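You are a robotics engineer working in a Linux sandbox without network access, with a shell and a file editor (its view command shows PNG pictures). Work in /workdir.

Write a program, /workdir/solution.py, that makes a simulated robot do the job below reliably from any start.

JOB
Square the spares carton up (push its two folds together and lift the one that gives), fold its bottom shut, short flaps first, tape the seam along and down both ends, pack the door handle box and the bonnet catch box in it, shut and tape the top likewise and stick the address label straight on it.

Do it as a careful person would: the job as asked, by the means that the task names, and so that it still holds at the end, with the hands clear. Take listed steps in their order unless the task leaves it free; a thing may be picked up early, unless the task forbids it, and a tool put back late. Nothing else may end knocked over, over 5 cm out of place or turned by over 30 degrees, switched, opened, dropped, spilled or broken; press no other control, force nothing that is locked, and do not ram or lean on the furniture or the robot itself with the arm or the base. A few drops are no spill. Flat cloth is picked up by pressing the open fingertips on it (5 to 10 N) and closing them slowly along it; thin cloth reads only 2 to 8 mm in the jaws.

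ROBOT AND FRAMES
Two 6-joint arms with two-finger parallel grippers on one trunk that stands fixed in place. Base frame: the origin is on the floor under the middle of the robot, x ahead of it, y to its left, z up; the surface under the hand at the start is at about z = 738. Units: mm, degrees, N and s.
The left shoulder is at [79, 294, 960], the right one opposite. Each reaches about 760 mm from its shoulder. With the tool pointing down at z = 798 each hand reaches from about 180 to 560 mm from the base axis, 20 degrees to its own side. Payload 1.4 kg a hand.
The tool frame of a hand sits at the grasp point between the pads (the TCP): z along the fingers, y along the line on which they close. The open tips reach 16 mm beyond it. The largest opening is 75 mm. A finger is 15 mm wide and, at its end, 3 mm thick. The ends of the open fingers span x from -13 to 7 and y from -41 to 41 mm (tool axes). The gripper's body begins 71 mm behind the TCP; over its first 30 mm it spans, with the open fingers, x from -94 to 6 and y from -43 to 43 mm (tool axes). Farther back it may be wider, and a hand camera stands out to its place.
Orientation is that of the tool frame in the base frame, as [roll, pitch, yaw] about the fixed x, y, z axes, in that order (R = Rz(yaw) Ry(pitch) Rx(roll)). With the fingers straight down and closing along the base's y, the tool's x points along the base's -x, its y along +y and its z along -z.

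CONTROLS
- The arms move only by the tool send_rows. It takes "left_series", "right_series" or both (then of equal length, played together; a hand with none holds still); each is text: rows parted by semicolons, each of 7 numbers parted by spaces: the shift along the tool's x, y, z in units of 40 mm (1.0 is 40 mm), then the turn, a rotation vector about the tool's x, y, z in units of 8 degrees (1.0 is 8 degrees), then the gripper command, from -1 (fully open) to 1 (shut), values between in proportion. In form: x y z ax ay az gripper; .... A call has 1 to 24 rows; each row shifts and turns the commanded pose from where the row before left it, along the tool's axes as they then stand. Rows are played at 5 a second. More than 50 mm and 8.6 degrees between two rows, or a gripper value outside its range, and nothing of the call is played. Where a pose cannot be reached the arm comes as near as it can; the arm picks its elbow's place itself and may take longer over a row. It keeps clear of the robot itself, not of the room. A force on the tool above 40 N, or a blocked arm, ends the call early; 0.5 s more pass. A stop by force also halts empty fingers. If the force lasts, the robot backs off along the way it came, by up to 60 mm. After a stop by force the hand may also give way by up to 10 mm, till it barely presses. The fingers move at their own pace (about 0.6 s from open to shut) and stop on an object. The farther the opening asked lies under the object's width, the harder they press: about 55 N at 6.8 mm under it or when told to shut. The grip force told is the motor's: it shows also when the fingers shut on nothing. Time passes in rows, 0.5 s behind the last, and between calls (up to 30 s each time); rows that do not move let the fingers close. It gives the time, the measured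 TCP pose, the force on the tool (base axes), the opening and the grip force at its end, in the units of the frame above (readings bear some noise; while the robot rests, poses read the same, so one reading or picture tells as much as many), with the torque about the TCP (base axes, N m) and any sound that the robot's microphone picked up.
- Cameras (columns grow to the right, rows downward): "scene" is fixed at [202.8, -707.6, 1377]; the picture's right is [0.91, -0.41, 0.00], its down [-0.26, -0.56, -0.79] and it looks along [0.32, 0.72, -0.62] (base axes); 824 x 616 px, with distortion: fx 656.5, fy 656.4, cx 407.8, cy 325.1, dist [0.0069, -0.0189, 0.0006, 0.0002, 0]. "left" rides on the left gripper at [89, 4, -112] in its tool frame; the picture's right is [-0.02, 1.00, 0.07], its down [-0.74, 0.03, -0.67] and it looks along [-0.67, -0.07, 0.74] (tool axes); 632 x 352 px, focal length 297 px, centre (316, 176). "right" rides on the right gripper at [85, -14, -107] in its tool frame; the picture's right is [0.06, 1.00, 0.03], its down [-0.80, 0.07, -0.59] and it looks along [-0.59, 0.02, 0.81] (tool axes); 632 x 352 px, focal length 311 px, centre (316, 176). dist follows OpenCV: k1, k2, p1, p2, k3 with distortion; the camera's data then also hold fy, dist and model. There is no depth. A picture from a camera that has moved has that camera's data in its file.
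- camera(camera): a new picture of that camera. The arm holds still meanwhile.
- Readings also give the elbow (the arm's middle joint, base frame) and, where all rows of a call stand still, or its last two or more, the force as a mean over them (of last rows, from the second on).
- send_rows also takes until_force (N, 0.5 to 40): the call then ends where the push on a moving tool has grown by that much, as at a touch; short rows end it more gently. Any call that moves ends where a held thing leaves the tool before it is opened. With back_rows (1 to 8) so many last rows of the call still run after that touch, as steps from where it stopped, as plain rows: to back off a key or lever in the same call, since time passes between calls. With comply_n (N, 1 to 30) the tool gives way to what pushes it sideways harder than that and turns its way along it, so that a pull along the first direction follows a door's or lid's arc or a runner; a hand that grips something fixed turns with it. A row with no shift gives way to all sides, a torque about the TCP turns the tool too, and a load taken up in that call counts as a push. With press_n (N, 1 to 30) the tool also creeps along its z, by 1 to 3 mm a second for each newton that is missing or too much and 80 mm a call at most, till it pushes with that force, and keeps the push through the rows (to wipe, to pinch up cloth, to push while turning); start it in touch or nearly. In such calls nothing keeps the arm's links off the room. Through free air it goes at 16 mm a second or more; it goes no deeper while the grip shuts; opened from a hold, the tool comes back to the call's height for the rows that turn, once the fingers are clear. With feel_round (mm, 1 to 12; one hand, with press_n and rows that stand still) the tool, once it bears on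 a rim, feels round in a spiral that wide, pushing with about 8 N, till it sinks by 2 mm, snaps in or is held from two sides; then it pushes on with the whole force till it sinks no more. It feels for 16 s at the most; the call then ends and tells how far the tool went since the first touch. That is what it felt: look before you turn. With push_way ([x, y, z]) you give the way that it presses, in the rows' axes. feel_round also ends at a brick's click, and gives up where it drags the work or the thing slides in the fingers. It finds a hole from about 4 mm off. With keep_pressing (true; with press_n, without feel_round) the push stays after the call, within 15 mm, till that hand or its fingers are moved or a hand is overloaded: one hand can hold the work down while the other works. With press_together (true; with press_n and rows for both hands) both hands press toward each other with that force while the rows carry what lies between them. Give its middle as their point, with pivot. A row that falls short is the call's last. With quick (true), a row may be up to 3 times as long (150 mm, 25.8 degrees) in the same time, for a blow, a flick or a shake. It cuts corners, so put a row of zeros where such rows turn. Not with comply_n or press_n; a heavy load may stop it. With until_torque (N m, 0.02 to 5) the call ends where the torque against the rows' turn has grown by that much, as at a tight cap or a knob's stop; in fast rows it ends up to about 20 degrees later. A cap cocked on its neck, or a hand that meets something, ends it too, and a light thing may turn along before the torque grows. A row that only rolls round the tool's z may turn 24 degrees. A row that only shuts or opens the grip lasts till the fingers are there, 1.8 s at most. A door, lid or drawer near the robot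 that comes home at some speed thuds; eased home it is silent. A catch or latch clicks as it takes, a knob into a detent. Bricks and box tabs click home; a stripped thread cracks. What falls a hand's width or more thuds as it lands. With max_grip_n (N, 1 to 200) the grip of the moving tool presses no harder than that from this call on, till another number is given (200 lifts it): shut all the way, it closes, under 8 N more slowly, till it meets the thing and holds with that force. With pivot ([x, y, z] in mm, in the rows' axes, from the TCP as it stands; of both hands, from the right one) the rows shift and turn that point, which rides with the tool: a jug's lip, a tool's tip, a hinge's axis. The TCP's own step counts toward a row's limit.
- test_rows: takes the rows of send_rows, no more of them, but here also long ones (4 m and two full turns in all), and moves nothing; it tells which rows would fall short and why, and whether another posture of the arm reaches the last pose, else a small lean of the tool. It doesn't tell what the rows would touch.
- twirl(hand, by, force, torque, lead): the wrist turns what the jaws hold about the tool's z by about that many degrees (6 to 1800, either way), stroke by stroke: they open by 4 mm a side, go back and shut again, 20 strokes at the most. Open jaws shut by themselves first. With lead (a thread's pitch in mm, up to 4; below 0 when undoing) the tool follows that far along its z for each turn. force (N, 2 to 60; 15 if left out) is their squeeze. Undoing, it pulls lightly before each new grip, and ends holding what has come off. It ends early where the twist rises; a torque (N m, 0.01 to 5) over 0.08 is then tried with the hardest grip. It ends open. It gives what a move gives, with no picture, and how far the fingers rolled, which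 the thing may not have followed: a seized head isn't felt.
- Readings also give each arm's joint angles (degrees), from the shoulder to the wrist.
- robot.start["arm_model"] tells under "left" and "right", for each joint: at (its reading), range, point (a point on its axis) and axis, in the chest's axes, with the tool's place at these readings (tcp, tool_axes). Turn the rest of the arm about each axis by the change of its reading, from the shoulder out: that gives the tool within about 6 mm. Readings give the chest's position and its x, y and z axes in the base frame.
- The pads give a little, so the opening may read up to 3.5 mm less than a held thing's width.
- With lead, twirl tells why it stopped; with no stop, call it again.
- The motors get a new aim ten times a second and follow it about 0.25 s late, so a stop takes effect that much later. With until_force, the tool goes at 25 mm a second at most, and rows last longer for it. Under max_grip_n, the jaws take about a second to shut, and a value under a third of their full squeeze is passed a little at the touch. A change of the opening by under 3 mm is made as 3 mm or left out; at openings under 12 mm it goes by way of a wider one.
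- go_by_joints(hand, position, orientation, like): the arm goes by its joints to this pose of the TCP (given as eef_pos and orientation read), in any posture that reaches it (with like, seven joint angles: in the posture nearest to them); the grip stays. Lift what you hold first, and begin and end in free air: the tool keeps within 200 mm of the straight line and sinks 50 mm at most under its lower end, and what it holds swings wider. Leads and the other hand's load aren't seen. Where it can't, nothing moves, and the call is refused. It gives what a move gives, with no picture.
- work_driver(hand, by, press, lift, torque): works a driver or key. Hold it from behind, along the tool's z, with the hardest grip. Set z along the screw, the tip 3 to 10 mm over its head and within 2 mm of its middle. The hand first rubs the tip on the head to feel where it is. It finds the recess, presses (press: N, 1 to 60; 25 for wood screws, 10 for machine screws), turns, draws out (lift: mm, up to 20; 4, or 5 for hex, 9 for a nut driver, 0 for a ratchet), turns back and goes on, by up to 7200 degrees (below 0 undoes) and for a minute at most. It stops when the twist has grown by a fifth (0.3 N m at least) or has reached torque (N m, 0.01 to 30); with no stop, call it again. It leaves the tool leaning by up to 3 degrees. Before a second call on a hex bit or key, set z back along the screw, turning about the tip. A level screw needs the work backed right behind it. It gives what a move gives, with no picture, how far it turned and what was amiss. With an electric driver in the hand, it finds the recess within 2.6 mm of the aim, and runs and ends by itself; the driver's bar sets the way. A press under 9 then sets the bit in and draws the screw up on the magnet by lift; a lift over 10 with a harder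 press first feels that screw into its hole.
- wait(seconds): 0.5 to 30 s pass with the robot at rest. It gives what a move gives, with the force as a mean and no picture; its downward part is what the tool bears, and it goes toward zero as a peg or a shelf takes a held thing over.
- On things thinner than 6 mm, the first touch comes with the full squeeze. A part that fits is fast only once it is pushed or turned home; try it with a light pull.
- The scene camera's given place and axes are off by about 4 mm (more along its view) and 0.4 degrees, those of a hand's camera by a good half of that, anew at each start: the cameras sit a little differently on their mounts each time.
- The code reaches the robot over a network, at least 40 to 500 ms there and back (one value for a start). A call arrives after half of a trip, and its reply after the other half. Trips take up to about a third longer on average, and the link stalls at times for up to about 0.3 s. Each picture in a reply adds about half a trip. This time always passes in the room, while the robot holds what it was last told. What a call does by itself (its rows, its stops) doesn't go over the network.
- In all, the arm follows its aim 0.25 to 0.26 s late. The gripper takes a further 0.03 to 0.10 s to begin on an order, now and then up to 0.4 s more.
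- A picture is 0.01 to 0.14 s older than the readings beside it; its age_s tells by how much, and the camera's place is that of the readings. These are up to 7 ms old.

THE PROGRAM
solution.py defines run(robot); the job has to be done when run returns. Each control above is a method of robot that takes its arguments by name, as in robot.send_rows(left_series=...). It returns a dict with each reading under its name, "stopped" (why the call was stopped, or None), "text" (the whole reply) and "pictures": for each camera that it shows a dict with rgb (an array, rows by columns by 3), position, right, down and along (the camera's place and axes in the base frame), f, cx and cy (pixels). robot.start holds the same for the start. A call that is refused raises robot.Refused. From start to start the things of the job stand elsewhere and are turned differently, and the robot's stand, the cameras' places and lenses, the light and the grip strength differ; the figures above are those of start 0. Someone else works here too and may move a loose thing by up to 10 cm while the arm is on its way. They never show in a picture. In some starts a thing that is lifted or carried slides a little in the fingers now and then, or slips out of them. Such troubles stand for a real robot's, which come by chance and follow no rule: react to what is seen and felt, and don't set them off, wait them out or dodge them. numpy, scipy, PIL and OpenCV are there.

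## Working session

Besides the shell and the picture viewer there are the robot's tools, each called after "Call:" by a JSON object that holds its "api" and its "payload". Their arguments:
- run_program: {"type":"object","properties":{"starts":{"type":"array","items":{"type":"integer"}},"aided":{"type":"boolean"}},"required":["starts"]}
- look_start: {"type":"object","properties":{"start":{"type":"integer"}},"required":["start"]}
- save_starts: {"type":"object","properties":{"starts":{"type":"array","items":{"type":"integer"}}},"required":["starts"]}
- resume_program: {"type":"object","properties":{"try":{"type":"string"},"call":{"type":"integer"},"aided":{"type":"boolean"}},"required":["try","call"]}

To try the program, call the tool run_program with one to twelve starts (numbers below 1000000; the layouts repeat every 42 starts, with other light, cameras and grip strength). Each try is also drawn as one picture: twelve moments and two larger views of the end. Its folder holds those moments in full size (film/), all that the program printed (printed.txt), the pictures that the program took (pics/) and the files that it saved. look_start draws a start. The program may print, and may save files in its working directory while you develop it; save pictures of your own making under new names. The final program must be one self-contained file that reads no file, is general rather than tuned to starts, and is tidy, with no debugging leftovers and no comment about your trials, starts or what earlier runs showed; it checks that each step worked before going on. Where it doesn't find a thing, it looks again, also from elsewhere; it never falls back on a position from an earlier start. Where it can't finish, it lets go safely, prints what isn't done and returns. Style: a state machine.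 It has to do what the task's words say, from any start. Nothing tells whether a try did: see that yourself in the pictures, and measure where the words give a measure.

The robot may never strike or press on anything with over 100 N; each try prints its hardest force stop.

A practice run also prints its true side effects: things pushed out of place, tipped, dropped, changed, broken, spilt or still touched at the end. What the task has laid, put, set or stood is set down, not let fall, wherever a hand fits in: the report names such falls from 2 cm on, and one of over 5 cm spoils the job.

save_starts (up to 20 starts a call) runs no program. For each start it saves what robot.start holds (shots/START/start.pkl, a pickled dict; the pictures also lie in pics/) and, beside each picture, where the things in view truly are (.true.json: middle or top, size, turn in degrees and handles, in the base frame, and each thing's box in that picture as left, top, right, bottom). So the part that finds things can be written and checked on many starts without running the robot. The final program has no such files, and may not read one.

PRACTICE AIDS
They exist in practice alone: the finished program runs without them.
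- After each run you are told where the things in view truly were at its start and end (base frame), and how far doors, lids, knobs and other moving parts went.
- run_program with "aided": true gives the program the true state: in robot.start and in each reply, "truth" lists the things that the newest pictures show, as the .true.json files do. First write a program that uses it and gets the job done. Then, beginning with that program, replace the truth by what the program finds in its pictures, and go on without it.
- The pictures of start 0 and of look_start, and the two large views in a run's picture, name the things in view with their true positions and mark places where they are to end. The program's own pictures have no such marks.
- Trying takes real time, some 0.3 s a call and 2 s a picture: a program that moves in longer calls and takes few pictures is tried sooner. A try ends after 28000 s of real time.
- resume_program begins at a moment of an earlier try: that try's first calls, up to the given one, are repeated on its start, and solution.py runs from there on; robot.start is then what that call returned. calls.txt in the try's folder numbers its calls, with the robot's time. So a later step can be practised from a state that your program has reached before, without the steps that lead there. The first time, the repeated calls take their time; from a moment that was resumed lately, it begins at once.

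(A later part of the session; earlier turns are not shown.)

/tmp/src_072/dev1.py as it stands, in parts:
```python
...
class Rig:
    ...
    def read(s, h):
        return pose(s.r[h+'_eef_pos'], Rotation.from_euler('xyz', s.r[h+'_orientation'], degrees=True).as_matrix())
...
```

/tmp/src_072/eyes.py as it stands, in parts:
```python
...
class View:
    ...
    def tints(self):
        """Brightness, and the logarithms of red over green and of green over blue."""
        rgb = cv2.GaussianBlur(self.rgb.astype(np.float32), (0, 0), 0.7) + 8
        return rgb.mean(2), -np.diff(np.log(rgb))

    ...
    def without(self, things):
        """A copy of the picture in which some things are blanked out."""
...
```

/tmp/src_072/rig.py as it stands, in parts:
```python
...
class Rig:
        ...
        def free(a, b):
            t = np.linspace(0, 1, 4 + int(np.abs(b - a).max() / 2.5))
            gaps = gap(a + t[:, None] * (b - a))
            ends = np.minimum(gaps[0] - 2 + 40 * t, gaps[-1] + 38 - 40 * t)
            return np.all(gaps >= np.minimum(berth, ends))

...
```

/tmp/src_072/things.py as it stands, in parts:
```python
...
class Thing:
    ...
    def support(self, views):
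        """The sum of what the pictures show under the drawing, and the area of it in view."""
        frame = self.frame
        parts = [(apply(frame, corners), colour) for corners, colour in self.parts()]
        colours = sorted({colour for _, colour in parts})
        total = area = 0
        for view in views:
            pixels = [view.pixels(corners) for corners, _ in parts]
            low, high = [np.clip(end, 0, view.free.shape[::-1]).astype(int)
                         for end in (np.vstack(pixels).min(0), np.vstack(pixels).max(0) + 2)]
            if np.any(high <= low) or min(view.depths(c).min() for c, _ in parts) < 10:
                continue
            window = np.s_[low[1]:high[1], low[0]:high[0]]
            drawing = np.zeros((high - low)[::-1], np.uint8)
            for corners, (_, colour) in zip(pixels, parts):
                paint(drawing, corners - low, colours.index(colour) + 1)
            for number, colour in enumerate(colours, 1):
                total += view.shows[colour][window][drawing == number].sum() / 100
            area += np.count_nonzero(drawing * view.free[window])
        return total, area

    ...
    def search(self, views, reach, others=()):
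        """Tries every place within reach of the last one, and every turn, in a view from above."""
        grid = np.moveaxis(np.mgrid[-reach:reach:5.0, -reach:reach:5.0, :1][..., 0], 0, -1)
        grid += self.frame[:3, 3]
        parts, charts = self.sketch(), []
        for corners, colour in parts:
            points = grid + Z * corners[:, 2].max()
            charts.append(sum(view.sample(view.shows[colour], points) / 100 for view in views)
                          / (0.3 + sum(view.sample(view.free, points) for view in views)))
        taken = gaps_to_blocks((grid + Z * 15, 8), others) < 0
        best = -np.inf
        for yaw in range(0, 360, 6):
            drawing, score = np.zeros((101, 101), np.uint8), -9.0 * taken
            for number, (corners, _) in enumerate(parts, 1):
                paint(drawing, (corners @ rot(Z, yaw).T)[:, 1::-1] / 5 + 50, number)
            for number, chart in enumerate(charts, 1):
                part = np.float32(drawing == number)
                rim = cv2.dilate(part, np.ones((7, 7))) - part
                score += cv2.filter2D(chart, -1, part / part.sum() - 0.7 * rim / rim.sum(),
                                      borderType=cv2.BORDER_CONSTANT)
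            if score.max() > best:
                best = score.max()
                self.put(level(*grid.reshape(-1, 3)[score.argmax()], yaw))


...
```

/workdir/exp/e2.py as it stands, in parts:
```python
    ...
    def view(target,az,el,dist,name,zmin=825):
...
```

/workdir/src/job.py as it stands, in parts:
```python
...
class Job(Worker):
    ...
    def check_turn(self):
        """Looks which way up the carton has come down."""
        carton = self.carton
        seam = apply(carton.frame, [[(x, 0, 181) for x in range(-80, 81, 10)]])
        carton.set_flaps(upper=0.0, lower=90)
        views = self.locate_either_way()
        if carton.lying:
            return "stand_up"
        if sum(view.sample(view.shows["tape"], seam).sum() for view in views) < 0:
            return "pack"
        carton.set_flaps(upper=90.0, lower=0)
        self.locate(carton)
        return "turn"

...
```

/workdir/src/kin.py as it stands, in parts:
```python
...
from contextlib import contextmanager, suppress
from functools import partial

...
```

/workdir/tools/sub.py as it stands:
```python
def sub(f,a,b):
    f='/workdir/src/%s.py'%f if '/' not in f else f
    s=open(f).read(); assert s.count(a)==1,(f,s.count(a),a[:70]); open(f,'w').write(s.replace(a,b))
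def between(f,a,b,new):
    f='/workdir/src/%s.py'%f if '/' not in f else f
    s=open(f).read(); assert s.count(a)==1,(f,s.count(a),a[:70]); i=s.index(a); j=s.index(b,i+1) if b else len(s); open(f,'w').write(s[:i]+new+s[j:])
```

```bash
cd /workdir && cat /sys/fs/cgroup/memory.events /sys/fs/cgroup/memory.peak /sys/fs/cgroup/memory.max 2>&1; dmesg 2>/dev/null | tail -5; free -m; wc -l /tmp/m1.txt /tmp/m2.txt; ps aux --sort=-rss | head -5 | cut -c1-160; cat src/eyes.py
```

```text
cat: /sys/fs/cgroup/memory.events: No such file or directory
cat: /sys/fs/cgroup/memory.peak: No such file or directory
cat: /sys/fs/cgroup/memory.max: No such file or directory
               total        used        free      shared  buff/cache   available
Mem:            3984         340        3678          13         180        3644
Swap:              0           0           0
  18 /tmp/m1.txt
  17 /tmp/m2.txt
  35 total
USER       PID %CPU %MEM    VSZ   RSS TTY      STAT START   TIME COMMAND
root         1  0.3  0.3  67504 14508 ?        S<Ll Jan04   1:55 /process_api --firecracker-init --addr 0.0.0.0:2024 --max-ws-buffer-size 32768 --block-local-co
agent    14589  0.0  0.1   7112  4200 ?        R    00:17   0:00 ps aux --sort=-rss
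agent      451  0.0  0.0   6572  3984 ?        Ss   Jan04   0:01 bash /dev/fd/3


# ---------------------------------------------------------------- cameras

CAMERAS = HANDS + ("scene",)
LOOKING_YAWS = {"left": (-72, 15), "right": (-120, 72)}
FINGER_OUTLINE = np.array([(9, -3, 20), (9, 6, 20), (-14, -3, 19), (-14, 6, 19), (9, 28, -52),
                           (9, 28, -66), (9, -3, -66), (-60, -3, -33), (-94, -3, -42)], float)
PALM_OUTLINE = np.array([(8, y, z) for y in (-66, 66) for z in (-56, -90)], float)
TRUNK_OUTLINES = [np.mgrid[-110:170:8j, -440:440:23j, 825:865:2j].reshape(3, -1).T,
                  np.mgrid[-100:10:2j, -50:50:2j, 865:1700:20j].reshape(3, -1).T]


def small_move(values):
    return pose(values[:3], from_rotvec(values[3:]))


def paint(image, corners, value=1):
    """Fills the convex hull of some pixel positions."""
    hull = cv2.convexHull(np.rint(np.clip(corners, -4000, 4000) * 16).astype(np.int32))
    cv2.fillConvexPoly(image, hull, value, cv2.LINE_8, 4)


class View:
    """A picture without distortion, and how the arms were read when it was taken."""

    def __init__(self, camera, picture, arms):
        self.camera, self.rgb = camera, np.ascontiguousarray(picture["rgb"], np.uint8)
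        self.lens = np.array([[picture["f"], 0, picture["cx"] - 0.5],
                              [0, picture.get("fy", picture["f"]), picture["cy"] - 0.5], [0, 0, 1]])
        if "dist" in picture:
            self.rgb = cv2.undistort(self.rgb, self.lens, np.array(picture["dist"], float))
        self.given = pose(picture["position"], axes(picture["along"], picture["right"]))
        self.place = self.given
        if camera in arms:
            self.given = inv(arms[camera].reading) @ self.given
        self.joints = {hand: arm.read_joints for hand, arm in arms.items()}
        self.widths = {hand: arm.width for hand, arm in arms.items()}
        self.held = {hand: arm.held for hand, arm in arms.items()}

    def depths(self, points):
        return (points - self.place[:3, 3]) @ self.place[:3, 2]

    def pixels(self, points):
        seen = (points - self.place[:3, 3]) @ self.place[:3, :3]
        return seen[..., :2] / np.maximum(seen[..., 2:], 5) @ self.lens[:2, :2] + self.lens[:2, 2]

    def robot_mask(self, offsets):
        """Where the robot's own parts may cover the picture."""
        mask = np.zeros(self.rgb.shape[:2], np.uint8)
        for points in TRUNK_OUTLINES:
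            ahead = points[self.depths(points) > 20]
            if len(ahead):
                paint(mask, self.pixels(ahead))
        for hand in HANDS:
            q = self.joints[hand] + offsets[hand]
            if hand == self.camera:
                tool = link_frames(hand, q)[-1]
                finger = FINGER_OUTLINE + Y * self.widths[hand] / 2
                for outline in (finger, finger * (1, -1, 1), PALM_OUTLINE):
                    paint(mask, self.pixels(apply(tool, outline)))
                continue
            centres, radii = arm_balls(hand, q, self.widths[hand], self.held[hand])
            for centre, radius in [*zip(centres, radii), (BASE[hand], 60)]:
                depth = self.depths(centre)
                if depth > 2 * radius:
                    size = (1.2 * radius + 5) * self.lens[0, 0] / depth
                    cv2.circle(mask, self.pixels(centre).astype(int).tolist(), int(size), 1, -1)
        return mask > 0

    def tints(self):
        """Brightness, and the logarithms of red over green and of green over blue."""
        rgb = cv2.GaussianBlur(self.rgb.astype(np.float32), (0, 0), 0.7) + 8
        return rgb.mean(2), -np.diff(np.log(rgb))

    def develop(self, calibration, cast):
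        """Places the picture in the room and rates each pixel, from -100 to 100, by colours."""
        self.place = calibration.place_of(self)
        self.free = ~self.robot_mask(calibration.offsets) & self.rgb.any(2)
        bright, tints = self.tints()
        red, yellow = np.moveaxis(tints - cast, -1, 0)
        lit = np.clip((bright - 22) / 12, 0, 1)
        shade = np.log(bright + 10)
        total, share = [cv2.blur(np.float32(image * self.free), (41, 41)) for image in (shade, 1)]
        dark = (total / np.maximum(share, 1e-3) - shade) / 0.2
        redness = lit * (red - 0.8 * np.maximum(yellow, 0)) / 0.1 - 2.4
        brown, blue = lit * (0.5 * red + 0.87 * yellow), lit * (-0.8 * red - 0.6 * yellow)
        amounts = {"card": np.minimum(brown / 0.065 - 2, -redness),
                   "tape": np.minimum(brown / 0.08 - 6.5, -redness),
                   "red": redness, "blue": blue / 0.1 - 2.2, "bluish": blue / 0.04 - 3.5,
                   "ink": lit * np.minimum(yellow - 0.1, 0.15 * yellow - red) / 0.04,
                   "dark": dark, "pale": -dark, "any": 0}
        amounts |= {"some " + name: np.maximum(amounts[name], -0.25)
                    for name in ("red", "blue", "tape")}
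        amounts |= {"no card": -amounts["card"], "no tape": np.minimum(-amounts["tape"], 0)}
        self.shows = {name: np.int8(100 * np.clip(amount, -1, 1) * self.free)
                      for name, amount in amounts.items()}
        self.slopes = np.dstack(np.gradient(shade)[::-1]) * self.free[..., None]

    def without(self, things):
        """A copy of the picture in which some things are blanked out."""
        mask, view = np.zeros(self.free.shape, np.uint8), copy.copy(self)
        for thing in things:
            for corners, _ in thing.parts():
                corners = apply(thing.frame, corners)
                if self.depths(corners).min() > 10:
                    paint(mask, self.pixels(corners))
        view.free = self.free & (cv2.dilate(mask, np.ones((5, 5))) == 0)
        view.shows = {name: amount * view.free for name, amount in self.shows.items()}
        return view

    def sample(self, image, points):
        """The values of an image at a grid of points of the room; zero outside the picture."""
        return cv2.remap(image.astype(np.float32), self.pixels(points).astype(np.float32), None,
                         cv2.INTER_LINEAR)


def colour_cast(views):
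    """The tint that a camera gives to grey."""
    tints = np.vstack([tints[(bright > 80) & (bright < 235)][::7]
                       for bright, tints in map(View.tints, views)])
    cast = np.zeros(2, np.float32)
    for radius in (0.3, 0.15, 0.08):
        cast = np.median(tints[np.linalg.norm(tints - cast, axis=1) < radius], 0)
    return cast


def features_of(view):
    """Directions (camera axes) and descriptors of the marked spots in a picture."""
    free = ~view.robot_mask({hand: 0 for hand in HANDS})
    spots, marks = cv2.SIFT_create(1200, contrastThreshold=0.015).detectAndCompute(
        cv2.cvtColor(view.rgb, cv2.COLOR_RGB2GRAY), free.astype(np.uint8))
    if len(spots) < 10:
        return np.zeros((0, 3)), np.zeros((0, 128))
    rays = np.array([(*np.subtract(s.pt, 0.25), 1) for s in spots]) @ np.linalg.inv(view.lens).T
    return (rays / np.linalg.norm(rays, axis=1, keepdims=True),
            np.sqrt(marks / marks.sum(1, keepdims=True)))


def shared_spots(features):
    """Every sighting of a spot that several pictures show: spot, picture and direction."""
    firsts = np.cumsum([0] + [len(rays) for rays, _ in features])
    links = [np.zeros((0, 2), int)]
    for (i, (a, a_marks)), (j, (b, b_marks)) in itertools.combinations(enumerate(features), 2):
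        if not len(a) or not len(b):
            continue
        unlike = 1 - a_marks @ b_marks.T
        mate, nearest = unlike.argmin(1), np.partition(unlike, 1, 1)
        sure = np.flatnonzero((nearest[:, 0] < 0.56 * nearest[:, 1])
                              & (unlike.argmin(0)[mate] == range(len(a))))
        if len(sure) < 14:
            continue
        fit = cv2.findEssentialMat(*[r[:, :2] / r[:, 2:] for r in (a[sure], b[mate[sure]])],
                                   np.eye(3), cv2.RANSAC, 0.999, 0.004)[1]
        if fit is not None and np.count_nonzero(fit) >= 14:
            links.append(np.c_[firsts[i] + sure, firsts[j] + mate[sure]][fit.ravel() > 0])
    links = np.vstack(links)
    graph = coo_matrix((np.ones(len(links)), links.T), (firsts[-1], firsts[-1]))
    spot = connected_components(graph, directed=False)[1]
    often = np.bincount(spot)[spot] >= 3
    return (np.unique(spot[often], return_inverse=True)[1],
            np.repeat(range(len(features)), np.diff(firsts))[often],
            np.vstack([rays for rays, _ in features])[often])


class Calibration:
    """The offsets of the joint readings and of the cameras on their mounts."""

    SPREAD = np.array([[4] * 6, [4] * 6, [2, 2, 3, .25, .25, .25], [2, 2, 3, .25, .25, .25],
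                       [12, 12, 12, .5, .5, .5]])

    def __init__(self, values=np.zeros(30)):
        values = np.reshape(values, (5, 6))
        self.offsets = dict(zip(HANDS, values))
        self.mounts = dict(zip(CAMERAS, map(small_move, values[2:])))

    def place_of(self, view):
        place = view.given @ self.mounts[view.camera]
        if view.camera == "scene":
            return place
        hand = view.camera
        return link_frames(hand, view.joints[hand] + self.offsets[hand])[-1] @ place

    def cross(self, views, sightings, weights):
        """Where the rays to each spot cross, and by how many pixels each ray misses it."""
        spot, number, rays = sightings
        places = np.array([self.place_of(view) for view in views])[number]
        eyes, rays = places[:, :3, 3], np.einsum("nij,nj->ni", places[:, :3, :3], rays)
        across = np.eye(3) - rays[:, :, None] * rays[:, None]
        total = coo_matrix((weights, (spot, range(len(spot)))))
        spots = np.linalg.solve((total @ across.reshape(-1, 9)).reshape(-1, 3, 3) + 1e-12 * np.eye(3),
                                (total @ np.einsum("nij,nj->ni", across, eyes))[..., None])[..., 0]
        sight = spots[spot] - eyes
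        return spots, 320 * (sight / np.linalg.norm(sight, axis=1, keepdims=True) - rays)

    @classmethod
    def fitted(cls, views, features):
        """The calibration under which all pictures agree, the spots' places, and how many
        spots of each picture bear it out."""
        sightings = spot, number, _ = shared_spots(features)
        if len(spot) < 200:
            raise Trouble("the pictures have too little in common")
        values, spread, weights = np.zeros(30), cls.SPREAD.ravel(), np.ones(len(spot))
        share = np.minimum(1, 120 / np.bincount(number)[number])
        for scale in (60, 40, 25, 15, 10, 7, 5, 3.5, 2.5, 2, 1.5, 1.2, 1.2, 1.2):
            for _ in range(2):
                miss = cls(values).cross(views, sightings, weights)[1]
                weights = share / (1 + (miss ** 2).sum(1) / scale ** 2) ** 2 + 1e-6
            spots, miss = cls(values).cross(views, sightings, weights)
            slopes = np.array([(cls(values + d).cross(views, sightings, weights)[1] - miss).ravel()
                               for d in np.eye(30) * 0.01]) / 0.01
            weighted = slopes * np.repeat(weights - 1e-6, 3) / (2 * scale) ** 2
            values = values - np.linalg.solve(weighted @ slopes.T + np.diag(spread ** -2.0),
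                                              weighted @ miss.ravel() + values / spread ** 2)
        true = np.linalg.norm(miss, axis=1) < 1.2
        return (cls(values), spots[np.bincount(spot, true) >= 3],
                np.bincount(number, true, len(views)))


class Eyes:
    """Takes pictures and places them in the room."""

    def __init__(self, rig):
        self.rig, self.calibration = rig, Calibration()
        self.mounts = {hand: View(hand, rig.robot.start["pictures"][hand], rig.arms).given
                       for hand in HANDS}
        self.casts, self.random = dict.fromkeys(CAMERAS, 0), np.random.default_rng(0)

    def look(self, *cameras):
        self.rig.wait(0.5)
        views = [View(camera, self.rig.robot.camera(camera=camera)["pictures"][camera], self.rig.arms)
                 for camera in cameras]
        for view in views:
            view.develop(self.calibration, self.casts[view.camera])
        return views

    def calibrate(self, views, features):
        """Sets cameras and arms right from pictures, and gives the places of their spots."""
        self.calibration, spots, agreeing = Calibration.fitted(views, features)
        for camera in CAMERAS:
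            self.casts[camera] = colour_cast([view for view in views if view.camera == camera])
        for view in views:
            view.develop(self.calibration, self.casts[view.camera])
        for hand, arm in self.rig.arms.items():
            arm.joints = arm.joints + self.calibration.offsets[hand] - arm.offsets
            arm.offsets = self.calibration.offsets[hand]
        for hand in HANDS:
            if sum(count > 20 for view, count in zip(views, agreeing) if view.camera == hand) < 10:
                raise Trouble(f"the pictures of the {hand} camera do not agree")
        return spots

    def viewpoints(self, hand, targets, places, blocks):
        """Postures that face a hand's camera from places to targets, and which are free."""
        arm, other = self.rig.arms[hand], self.rig.arms[other_hand(hand)]
        sights = targets - places
        rolls = rot(Z, self.random.uniform(-120, 120, len(places)))
        turns = axes(sights, np.cross(sights, Z)) @ rolls @ rot(X, -6)
        q, margin = arm.solve(pose(places, turns) @ inv(self.mounts[hand]))
        free = (margin > 8) & (np.clip(q[:, 0], *LOOKING_YAWS[hand]) == q[:, 0])
        free[free] = self.rig.clearance(hand, q[free], blocks, arm.width, arm.held,
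                                        other.balls()) > 15
        if not free.any():
            raise NoRoom(f"the {hand} camera cannot be turned there")
        return q[free], places[free]

    def look_at(self, hand, target, place, blocks, across=NO_PUSH):
        """A picture of a target from about a place, if it can be with a direction across it."""
        scatter = self.random.normal(size=(4000, 3)) * self.random.uniform(10, 180, (4000, 1))
        q, places = self.viewpoints(hand, target, place + scatter, blocks)
        effort = np.linalg.norm(q - self.rig.arms[hand].joints, axis=1)
        aligned = np.abs(link_frames(hand, q)[-1][:, :3, 1] @ across)
        best = np.argmin(np.linalg.norm(places - place, axis=1) + 0.3 * effort - 120 * aligned)
        self.rig.travel(hand, link_frames(hand, q[best])[-1], blocks)
        return self.look(hand)
```

```bash
cd /workdir && cat > /tmp/e.py <<'EOF'
exec(open('/workdir/tools/sub.py').read())
between('eyes','''                   "dark": dark, "pale"''','''    def without(self''','''                   "dark": dark}
        self.amounts = {name: np.int8(100 * np.clip(amount, -1, 1)) for name, amount in amounts.items()}

    def shows(self, colour, window=np.s_[:]):
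        """How well the pixels that nothing covers go with a colour, from -100 to 100."""
        name, sign, least, most = SHADES.get(colour, (colour, 1, -100, 100))
        return np.clip(sign * self.amounts[name][window], least, most) * self.free[window]

    def slopes(self):
        """How fast the logarithm of the brightness changes across and down the picture."""
        return np.dstack(np.gradient(np.log(self.tints()[0] + 10))[::-1]) * self.free[..., None]

''')
sub('eyes','''        view.shows = {name: amount * view.free for name, amount in self.shows.items()}
''','')
sub('eyes','''

def small_move(''','''# Colours that are told by others: by which, with what sign, and within what bounds.
SHADES = {"pale": ("dark", -1, -100, 100), "any": ("dark", 0, 0, 0),
          "no card": ("card", -1, -100, 100), "no tape": ("tape", -1, -100, 0),
          **{"some " + name: (name, 1, -25, 100) for name in ("red", "blue", "tape")}}


def small_move(''')
sub('things','view.shows[colour][window][drawing == number]','view.shows(colour, window)[drawing == number]')
sub('things','view.shows[colour], points','view.shows(colour), points')
sub('job','view.shows["tape"]','view.shows("tape")')
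EOF
python3 /tmp/e.py; grep -n "def without" -B3 src/eyes.py | head; sed -n 362,392p src/things.py; cat tools/sub.py; cat tools/snap.py | head -60
```

```text
105-        """How fast the logarithm of the brightness changes across and down the picture."""
106-        return np.dstack(np.gradient(np.log(self.tints()[0] + 10))[::-1]) * self.free[..., None]
107-
108:    def without(self, things):
        ends = [((-1, 1), (1, 1), 16), ((-1, -.4), (-1, 1), 5), ((1, -.4), (1, 1), 5)]
        rim = [np.linspace((a[0], y, a[1]), (b[0], y, b[1]), n) for a, b, n in ends for y in (-1, 1)]
        points = apply(frame, np.vstack(rim) * half)
        along = np.vstack([np.gradient(line, axis=0) for line in rim]) @ frame[:3, :3].T
        frames, halves = np.array([inv(f) for f, _ in panels]), np.array([[h] for _, h in panels])
        total = 0
        for view in views:
            start = apply(frames, points)
            sight = apply(frames, view.place[None, :3, 3]) - start + 1e-9
            near, far = np.sort([(-halves - start) / sight, (halves - start) / sight], 0)
            hidden = np.any(np.maximum(near.max(-1), 0.01) < far.min(-1), 0)
            x, y = unit(view.pixels(points + along) - view.pixels(points) + 1e-9).T
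            across, down = view.sample(view.slopes, points[None])[0].T
            edge = np.clip((np.abs(across * y - down * x) - np.abs(across * x + down * y)) / 0.07, 0, 1)
            total += (edge - 0.25) @ (view.sample(view.free, points[None])[0] * ~hidden)
        return total

    def read_flaps(self, views):
        """Fits the flaps one by one, once from where they are taken to be and once from upright."""
        def merit(side, angle):
            setattr(self, side, angle)
            return self.support(views)[0] / 60 + self.edge_support(views, side)

        readings = []
        for _ in range(2):
            for side in SIDES:
                setattr(self, side, max(np.arange(-18.0, 115, 3), key=partial(merit, side)))
            edges = sum(self.edge_support(views, side) for side in SIDES)
            readings.append((self.support(views)[0] / 60 + edges, [getattr(self, side) for side in SIDES]))
            self.set_flaps(0.0, self.lower)
        vars(self).update(zip(SIDES, max(readings)[1]))
def sub(f,a,b):
    f='/workdir/src/%s.py'%f if '/' not in f else f
    s=open(f).read(); assert s.count(a)==1,(f,s.count(a),a[:70]); open(f,'w').write(s.replace(a,b))
def between(f,a,b,new):
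    f='/workdir/src/%s.py'%f if '/' not in f else f
    s=open(f).read(); assert s.count(a)==1,(f,s.count(a),a[:70]); i=s.index(a); j=s.index(b,i+1) if b else len(s); open(f,'w').write(s[:i]+new+s[j:])
"""J=job('059',k): the Job of a snapshot (k=None: end), offline"""
import sys,pickle,glob,os,time
exec(open('/workdir/tools/off.py').read())
for _n in ('ways','job'): exec(compile(open('/workdir/src/%s.py'%_n).read(),'/workdir/src/%s.py'%_n,'exec'))
_h=open('/workdir/src/hooks.py').read(); exec(_h[_h.index('def _thaw'):_h.index('class _Rec')])
def job(d,k=None):
    L=pickle.load(open(rundir(d)+'/log.pkl','rb')); return _thaw(L['end'] if k is None else L['snaps'][k][2],None,{})
def why(J,hand,T,blocks,opening=0,held=()):
    q,m=J.arms[hand].solve(T); b=arm_balls(hand,q,opening,held); g=np.array([gaps_to_blocks(b,[k]) for k in blocks+TRUNK])[:,1:-4]; i,j=np.unravel_index(g.argmin(),g.shape)
    return 'q %s margin %.0f gap %.0f block %d/%d ball %d'%(q.round(),m,g.min(),i,len(blocks),j+1)
def trace(d,k,t0,t1,frame='frame',least=0):
    """tips in the carton frame of snapshot k, with true wall/flap angles"""
    J=job(d,k); L=pickle.load(open(rundir(d)+'/log.pkl','rb')); C=getattr(J.carton,frame) if isinstance(frame,str) else frame
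    for n,kw,r in L['calls']:
        H=[h for h in HANDS if h+'_series' in kw]
        if t0<=r.get('clock',0)<=t1 and H and max(np.linalg.norm(r[h+'_force']) for h in H)>least:
            for h in H: J.arms[h].read(r)
            print(r['clock'],*['%s%d %s F%s'%(h[0],kw[h+'_series'].count(';')+1,apply(inv(C)@J.arms[h].place,J.arms[h].point).round().astype(int),(vec(*r[h+'_force'])@C[:3,:3]).round().astype(int)) for h in H],' '.join('%s%.0f'%(''.join(w[0] for w in t['name'].split()[2:4]),t['now']) for t in r.get('truth') or [] if 'now' in t and abs(t['now'])>2 and 'back wall' not in t['name'] and 'right wall' not in t['name'] and not (J.carton.lower and 'bottom' in t['name'])),r.get('heard') or '',tipped(r,C))
def grid(ims,cols=3,w=421):
    ims=[cv2.resize(i,(w,w*352//632),interpolation=cv2.INTER_AREA) for i in ims]; ims+=[0*ims[0]]*(-len(ims)%cols)
    cv2.imwrite('/workdir/v/a.png',np.vstack([np.hstack(ims[i:i+cols]) for i in range(0,len(ims),cols)]))
def seen(d,nos,things=()): return [draw(v,things) for v in developed(d+'$',nos)[1].values()]
np.set_printoptions(precision=1,suppress=True,linewidth=170)
def tipped(r,C):
    for t in r.get('truth') or []:
        if t['name'].endswith(' wall'):
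            w=-unit(t['axis'])@C[:3,:3]; return 'T%s'%np.degrees(np.arcsin(w[:2]*np.sign(w[2]))).round().astype(int) if .5<abs(w[2])<.9993 else ''
    return ''
def spans(state,pat='06[1-9]*'):
    for d in sorted(glob.glob('/workdir/runs/'+pat)):
        try: S=pickle.load(open(d+'/log.pkl','rb'))['snaps']
        except Exception: continue
        for k,s in enumerate(S[:-1]):
            if s[0]==state: yield d.split('/')[-1]+'$',k,s[1],S[k+1][1]
def best(J,hand,make,options,room,show=True,**k):
    O=list(itertools.product(*options)); W=np.array([poses_of(make(*o)) for o in O]); r=J.rig.rate(hand,W,room,**k); o=r.argmax()
    each=[J.rig.rate(hand,T[None,None],room,**k)[0] for T in W[o]]; i=int(np.argmin(each))
    if show: print(hand,O[o],'room %.0f at %d:'%(r[o],i),why(J,hand,W[o][i],room,k.get('opening',0)))
    return W[o]
```

```bash
cd /workdir && sed -n 1,350p src/rig.py
```

```text
# ---------------------------------------------------------------- moving the arms
# A way is a list of stations. A station is a true tool pose, or such a pose and the force
# with which the tool is to push there; the soft joints are sent that much beyond the pose.

NO_PUSH = np.zeros(3)
TRUNK = [block(np.eye(4), (-200, -438, 0), (168, 438, 860)),
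         block(np.eye(4), (-100, -50, 0), (10, 50, 2000))]


class Trouble(Exception):
    """A step cannot go on as planned."""


class NoRoom(Trouble):
    """A move was not begun, because it is out of reach or something is in its way."""


def other_hand(hand):
    return HANDS[hand == "left"]


def with_push(station):
    return station if isinstance(station, tuple) else (station, NO_PUSH)


def poses_of(way):
    return np.array([with_push(station)[0] for station in way])


class Arm:
    """One arm: where it is read, where it truly aims, and what it holds."""

    def __init__(self, hand, reply):
        self.hand = hand
        self.offsets = np.zeros(6)          # true joint angles less the read ones
        self.read_joints, self.push = np.zeros(6), NO_PUSH
        self.take(None)
        self.read(reply)
        self.opening = self.width
        self.rest_here()

    def read(self, reply):
        turn = Rotation.from_euler("xyz", reply[self.hand + "_orientation"], degrees=True)
        self.reading = pose(reply[self.hand + "_eef_pos"], turn.as_matrix())
        q = joints_for(self.hand, self.reading)[0]
        q += droop(self.hand, q, self.load(q, self.push))
        q[0] = np.clip(self.read_joints[0], q[0] - PLAY[0], q[0] + PLAY[0])
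        self.read_joints = q
        self.width = reply[self.hand + "_width"]

    def rest_here(self):
        self.command, self.joints = self.reading, self.read_joints + self.offsets
        self.push, self.trim = NO_PUSH, np.zeros(6)

    def take(self, thing, grip=None):
        """Notes what the hand holds, by which grip, and from which point it then pushes."""
        self.thing, self.grip, self.held, self.point = thing, grip, (), TIP
        if thing:
            balls = thing.balls()
            self.held = np.c_[apply(inv(grip), balls[:, :3]), balls[:, 3]]
            self.point = apply(inv(grip), thing.point)

    @property
    def aim(self):
        return link_frames(self.hand, self.joints)[-1]

    @property
    def place(self):
        return link_frames(self.hand, self.read_joints + self.offsets)[-1]

    @property
    def busy(self):
        return len(self.held) > 0 or self.push.any()

    @property
    def holds(self):
        return bool(self.thing) and abs(self.width + 1 - self.thing.girth) < 7

    @property
    def lag(self):
        """From where the point that pushes is, to where it should be."""
        return apply(self.aim, self.point) - apply(self.place, self.point)

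    def balls(self):
        return shunned(arm_balls(self.hand, self.joints, self.width, self.held))

    def sweeps(self, way):
        """The balls of the arm at all stations of a way."""
        q = self.solve(poses_of(way))[0]
        centres, radii = shunned(arm_balls(self.hand, q, self.width, self.held))
        return centres.reshape(-1, 3), np.tile(radii, len(way))

    def solve(self, poses):
        q, margin = joints_for(self.hand, poses)
        read = q - self.offsets
        return q, np.minimum(margin, np.minimum(read - JOINT_LOW, JOINT_HIGH - read).min(-1))

    def takes(self, postures, poses):
        """Whether the arm takes just these postures for their poses, with room to spare."""
        q, margin = self.solve(poses)
        return (np.abs(q - postures).max(-1) < 1) & (margin > 6)

    def load(self, q, push):
        """The motors' torque for a push and for the weight of what is held."""
        tool = link_frames(self.hand, q)[-1]
        torque = jacobian(self.hand, q, apply(tool, self.point))[:, :3] @ push
        if self.thing:
            balance = apply(tool @ inv(self.grip), self.thing.balance)
            torque += jacobian(self.hand, q, balance)[:, 2] * self.thing.weight
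        return torque

    def command_for(self, q, push):
        load = self.load(q, push)
        q = q - self.offsets - droop(self.hand, q, load) + self.trim + np.degrees(load / STIFFNESS)
        return link_frames(self.hand, np.clip(q, JOINT_LOW + 0.3, JOINT_HIGH - 0.3))[-1]


class Rig:
    """Plans and plays the moves of both arms."""

    def __init__(self, robot):
        self.robot = robot
        self.arms = {hand: Arm(hand, robot.start) for hand in HANDS}
        self.sounds = ""

    def note(self, reply):
        for arm in self.arms.values():
            arm.read(reply)
        self.sounds += str(reply.get("heard") or "")
        return reply

    def wait(self, seconds):
        self.note(self.robot.wait(seconds=seconds))

    def play(self, rows, **options):
        """Plays rows of (joint angles, push, command) for one hand or both."""
        for first in range(0, len(next(iter(rows.values()))), 24):
            series = {}
            for hand in rows:
                arm, lines = self.arms[hand], []
                for arm.joints, arm.push, command in rows[hand][first:first + 24]:
                    step, arm.command = inv(arm.command) @ command, command
                    grip = np.clip(1 - arm.opening / 37.5, -1, 1)
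                    numbers = [*step[:3, 3] / 40, *to_rotvec(step[:3, :3]) / 8, grip]
                    lines.append(" ".join(f"{n:.5f}" for n in numbers))
                series[hand + "_series"] = "; ".join(lines)
            reply = self.note(self.robot.send_rows(**series, **options))
            lost = [h for h in rows if reply["stopped"] or f"{h} hand out of reach" in reply["text"]]
            for hand in lost:
                self.arms[hand].rest_here()
            if lost:
                raise Trouble(reply["stopped"] or "a pose was out of reach")

    def rows_along(self, legs, step, turn):
        """Cuts legs into rows; a leg gives, for each hand, joint angles and push at t in 0..1."""
        rows = {hand: [] for hand in legs[0]}
        last = {hand: self.arms[hand].command for hand in rows}
        loaded = {hand: self.arms[hand].command_for(*at(0)) for hand, at in legs[0].items()}
        for left in range(round(max(apart(last[hand], loaded[hand])[1] for hand in rows) / 4), 0, -1):
            for hand, at in legs[0].items():
                last[hand] = blend(last[hand], loaded[hand], 1 / left)
                rows[hand].append((*at(0), last[hand]))
        for leg in legs:
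            count = 1
            for hand, at in leg.items():
                point = pose(self.arms[hand].point)
                far, turned = apart(*[self.arms[hand].command_for(*at(t)) @ point for t in (0, 1)])
                count = max(count, math.ceil(max(far / step, turned / turn)))
            while True:
                new = {hand: [(*s, self.arms[hand].command_for(*s))
                              for s in map(at, np.linspace(0, 1, count + 1)[1:])]
                       for hand, at in leg.items()}
                steps = [apart(a, b) for hand in new for a, b in
                         itertools.pairwise([last[hand]] + [row[2] for row in new[hand]])]
                if np.all(np.max(steps, 0) < (48, 8.4)):
                    break
                count += 1 + count // 3
                if count > 300:
                    raise Trouble("the arm cannot follow that way")
            for hand in rows:
                rows[hand] += new[hand]
                last[hand] = new[hand][-1][2]
        return rows

    def follow(self, step=20, turn=6, **ways):
        """Takes the hands straight from station to station, in step with each other."""
        def line(arm, a, b):
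            point = pose(arm.point)

            def at(t):
                q, margin = arm.solve(blend(a[0] @ point, b[0] @ point, t) @ inv(point))
                if margin < -4:
                    raise NoRoom(f"the {arm.hand} hand cannot reach that pose")
                return q, a[1] + t * (b[1] - a[1])
            return at

        legs = [{} for _ in range(max(map(len, ways.values())))]
        for hand, way in ways.items():
            arm = self.arms[hand]
            way = [(arm.aim, arm.push)] + [with_push(s) for s in way + way[-1:] * len(legs)]
            for leg, (a, b) in zip(legs, itertools.pairwise(way)):
                leg[hand] = line(arm, a, b)
        self.play(self.rows_along(legs, step, turn))

    def go(self, step=20, turn=6, **stations):
        self.follow(step, turn, **{hand: [station] for hand, station in stations.items()})

    def jaws(self, squeeze=200, **openings):
        rows = {}
        for hand, opening in openings.items():
            arm = self.arms[hand]
            arm.opening = opening
            rows[hand] = [(arm.joints, arm.push, arm.command)]
        self.play(rows, max_grip_n=squeeze)

    def settle(self, hand):
        """Takes out, in free air, what friction leaves between aim and place."""
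        arm = self.arms[hand]
        arm.trim = arm.trim + np.clip(arm.joints - arm.read_joints - arm.offsets, -2, 2)
        self.go(**{hand: arm.aim})

    def track(self, hand, way):
        """Rolls along a surface, and takes out at each station how far the hand has strayed."""
        arm = self.arms[hand]
        for T, push in way:
            self.go(8, 4, **{hand: (T, push)})
            normal = push / max(np.linalg.norm(push), 0.5)
            given = normal * (arm.lag @ normal)
            if np.linalg.norm(arm.lag - given) > 45:
                raise Trouble(f"the {hand} hand has strayed from its way")
            strayed = arm.solve(shifted(T, -given))[0] - arm.read_joints - arm.offsets
            arm.trim = arm.trim + 0.7 * np.clip(strayed, -2.5, 2.5)

    def realign(self, hand):
        """Makes the robot's commanded pose agree with the one that is kept here."""
        arm = self.arms[hand]
        turn = Rotation.from_matrix(arm.command[:3, :3]).as_euler("xyz", degrees=True)
        with suppress(self.robot.Refused):
            self.note(self.robot.go_by_joints(hand=hand, position=arm.command[:3, 3].tolist(),
                                              orientation=turn.tolist()))

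    def steer(self, stations, squeeze):
        """Brings what both hands squeeze along a direction on to its place against friction."""
        lead = {hand: np.zeros(3) for hand in stations}
        for _ in range(2):
            miss = {hand: (self.arms[hand].lag - lead[hand]) * (1, 1, 0) for hand in stations}
            common = sum(miss.values()) @ squeeze / 2
            for hand in stations:
                lead[hand] += 0.7 * (miss[hand] + (common - miss[hand] @ squeeze) * squeeze)
            self.go(8, **{hand: (shifted(T, lead[hand]), push) for hand, (T, push) in stations.items()})

    def bend(self, hand, stroke, inward):
        """One hand bends a flap along a stroke, and the other holds against it. Early in the
        stroke, both push harder till they have come as near to each other as they should."""
        def push_to(stations, extra=0):
            self.follow(6, 5, **{hand: [(T, push + extra * inward) for T, push in stations],
                                 holder.hand: [(hold, -(push @ inward + extra) * inward) for _, push in stations]})

        pusher, holder = self.arms[hand], self.arms[other_hand(hand)]
        hold, more = holder.aim, 0
        push_to(stroke[:1])
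        for station in stroke[1:4]:
            for _ in range(4):
                push_to([station], more)
                lag = (pusher.lag - holder.lag) @ inward
                more += np.clip(0.08 * (lag + 2), -1.5, 1.5)
                if lag < 5:
                    break
            if lag > 15:
                raise Trouble("a flap does not give")
        push_to(stroke[4:])

    def clearance(self, hand, q, blocks, opening, held, other, touching=False):
        """The least gap of each posture; with touching, the fingertips are left out."""
        balls = arm_balls(hand, q, opening, held)
        gaps = gaps_to_blocks(balls, blocks + TRUNK)
        upper, lower = [(balls[0][..., part, :], balls[1][part])
                        for part in (slice(0, 4), slice(11, None))]
        gap = np.minimum(gaps[..., 1:-4 if touching else None].min(-1),
                         gap_between(upper, lower) - 10)
        return gap if other is None else np.minimum(gap, gap_between(shunned(balls), other) - 15)

    def rate(self, hand, poses, blocks, opening=0, held=(), other=None):
        """For each row of poses, the least room that it leaves, in mm or in degrees of a joint."""
        q, room = self.arms[hand].solve(poses)
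        room = room.min(-1)
        near = room > -5
        if near.any():
            gap = self.clearance(hand, q[near], blocks, opening, held, other, touching=True)
            room[near] = np.minimum(room[near], gap.min(-1))
        return room

    def choose(self, hand, make, options, blocks, cost=lambda *option: 0, ample=10, **carried):
        """Of all combinations of options, the one for which make gives the best way."""
        options = list(itertools.product(*options))
        room = self.rate(hand, np.array([poses_of(make(*o)) for o in options]), blocks, **carried)
        merit = 4 * np.minimum(room, ample) + 20 * np.minimum(room, 2) - [cost(*o) for o in options]
        if room[merit.argmax()] < -3:
            raise NoRoom(f"the {hand} hand has no room for that")
        return options[merit.argmax()]

    def swing(self, hand, postures):
        """Takes an arm straight by its joints through some postures."""
        def line(a, b):
            return {hand: lambda t: (a + t * (b - a), NO_PUSH)}

        arm = self.arms[hand]
        arm.trim = np.zeros(6)
        legs = [line(a, b) for a, b in itertools.pairwise([arm.joints, *postures])]
        self.play(self.rows_along(legs, *((25, 6) if arm.thing else (40, 8))))

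    def travel(self, hand, goal, blocks, berth=12):
        """Takes a hand through free air, by way of up to two other postures."""
        arm, other = self.arms[hand], self.arms[other_hand(hand)].balls()
        start, (end, margin) = arm.joints, arm.solve(with_push(goal)[0])
        if margin < -3 or gap_between(arm.sweeps([goal]), other) < 5:
            raise NoRoom(f"the {hand} hand cannot reach that pose")

        def gap(q):
            return self.clearance(hand, q, blocks, max(arm.width, arm.opening), arm.held, other)

        def free(a, b):
            t = np.linspace(0, 1, 4 + int(np.abs(b - a).max() / 2.5))
            gaps = gap(a + t[:, None] * (b - a))
            ends = np.minimum(gaps[0] - 2 + 40 * t, gaps[-1] + 38 - 40 * t)
            return np.all(gaps >= np.minimum(berth, ends))

        if free(start, end):
            return self.swing(hand, [end])
        random = np.random.default_rng(0)
        vias = (start + (end - start) * np.clip(random.uniform(-0.5, 1.5, (1500, 1)), 0, 1)
                + random.normal(size=(1500, 6)) * random.uniform(4, 35, (1500, 1)))
        vias = np.clip(vias, JOINT_LOW + 14, JOINT_HIGH - 14)
        vias = vias[arm.takes(vias, link_frames(hand, vias)[-1]) & (gap(vias) > 1.6 * berth)]
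        vias = vias[np.argsort(sum(np.linalg.norm(vias - q, axis=1) for q in (start, end)))]
        firsts, lasts = [], []
        for via in vias[:400]:
            out, back = free(start, via), free(via, end)
            if out and back:
                return self.swing(hand, [via, end])
            firsts += [via] if out else []
            lasts += [via] if back else []
        for a, b in itertools.product(firsts[:40], lasts[:40]):
            if free(a, b):
                return self.swing(hand, [a, b, end])
        if berth > 3:
            return self.travel(hand, goal, blocks, 3)
        raise NoRoom(f"the {hand} hand finds no free way")
```

```bash
cd /workdir && cat > /tmp/e.py <<'EOF'
exec(open('/workdir/tools/sub.py').read())
sub('eyes','''    def slopes(self):''','''    @cached_property
    def slopes(self):''')
sub('kin','from functools import partial','from functools import cached_property, partial')
EOF
python3 /tmp/e.py; grep -n "class Gun" -A62 src/things.py; grep -n "def gun_grip" -B3 -A12 src/ways.py; cat tools/plan.py
```

```text
228:class Gun(Thing):
229-    """The tape gun on its side: x runs along the handle to the nose, the roll lies toward y."""
230-
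231-    name, size, sure = "tape gun", (307, 125, 58), 0.25
232-    weight, balance, point, girth = 4.5, vec(10, 0, 29), vec(141, -50, 29), 22
233-    lift, stand_off = 25, 30
234-
235-    def parts(self):
236-        return [(slab((-153, -27, 18), (-33, -7, 42)), "bluish"), (drum(26, 7, 54, 5, 53), "card"),
237-                (drum(26, 7, 38, 54, 54), "any"), (drum(26, 7, 36, 54, 54), "bluish")]
238-
239-    def blocks(self):
240-        return [block(self.frame, (-154, -28, 0), (0, -6, 44)), block(self.frame, (-30, -48, 0), (82, 62, 58)),
241-                block(self.frame, (82, -63, 0), (154, 20, 58))]
242-
243-    def balls(self):
244-        return np.array([(26 + 30 * cos(a), 7 + 30 * sin(a), 29, 30) for a in range(0, 360, 60)]
245-                        + [(141, -50, 15, 15), (141, -50, 43, 15), (110, -15, 29, 29)]
246-                        + [(x, -17, 29, 17) for x in (-60, -100, -140)])
247-
248-
249-class HeldGun(Gun):
250-    """The gun in a hand; it may have slid along its handle, or swung between the pads."""
251-
252-    def __init__(self, tool, grip):
253-        super().__init__()
254-        self.tool, self.first_grip, self.slid, self.swung = tool, grip, 0.0, 0.0
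255-
256-    @property
257-    def grip(self):
258-        return pose(self.slid * X) @ self.first_grip @ pose(R=rot(Y, self.swung))
259-
260-    @property
261-    def frame(self):
262-        return self.tool @ inv(self.grip)
263-
264-    def parts(self):
265-        return [(slab((100, -50, -5), (175, -50, 63)), "no tape"),
266-                (np.vstack([drum(141, -50, 10, 5, 53), drum(110, -40, 12, 5, 53)]), "some tape")]
267-
268-    def sight(self, view):
269-        """Fits both values to a view along the seam, and tells whether the roller was seen."""
270-        def merit(name, value):
271-            setattr(self, name, value)
272-            return self.support([view])[0]
273-
274-        for _ in range(2):
275-            self.swung = max(np.arange(-20, 20, 0.3), key=partial(merit, "swung"))
276-            self.slid = max(np.arange(-35, 35.0), key=partial(merit, "slid"))
277-        return self.support([view])[0] > 100
278-
279-
280-SIDES = ("right", "back", "left", "front")
281-CARD, FLAP = 3.4, 76.5
282-
283-
284-class Carton(Thing):
285-    """A tube of 210 by 150 mm inside, with x along its length. Lying, its top points along y.
286-    Standing, each side names the angle by which its upper flap is folded in."""
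287-
288-    name, sure = "carton", 0.7
289-
290-    def __init__(self):
195-PACKING = (EITHER, (0, 16, 32), (-15, 0, 15, 25))
196-
197-
198:def gun_grip(side, pitch):
199-    """A hand on the gun's handle, in the gun's frame; with side -1 its camera faces the nose."""
200-    return pose((-64, -17, 26), rot(Y, -pitch) @ TOOL_DOWN @ rot(Z, 90 - 90 * side))
201-
202-
203-TAPING_GRIP = gun_grip(-1, 24)
204-
205-
206-def taping_way(top, grip, path):
207-    """Stations for the roller: along the seam, height, the handle's slope, and the push."""
208-    way = []
209-    for along, up, slope, push in path:
210-        turn = axes(-Y, X * cos(slope) - Z * sin(slope))
def plan_view(J,extra=(),S=0.38):
    im=np.full((int(1150*S),int(1500*S),3),255,np.uint8)
    def px(p): return np.int32(np.c_[(550-p[:,1])*S,(1100-p[:,0])*S])
    def poly(b,c):
        f,h=b; cv2.polylines(im,[cv2.convexHull(px(apply(f,CUBE*h)))],True,c,1)
    poly(block(J.bench.frame,(0,-1100,0),(800,0,1)),(0,0,0)); poly(TRUNK[0],(150,150,150))
    for t,c in ((J.carton,(0,100,200)),(J.gun,(200,0,0)),(J.feeder,(0,0,0)),(J.leaflet,(0,150,0)),(J.boxes[0],(0,0,255)),(J.boxes[1],(255,100,0))):
        for b in t.blocks(): poly(b,c)
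    for b in extra: poly(b,(255,0,255))
    for h in HANDS: cv2.circle(im,tuple(px(BASE[h][None])[0]),4,(0,0,0),-1)
    return im
```

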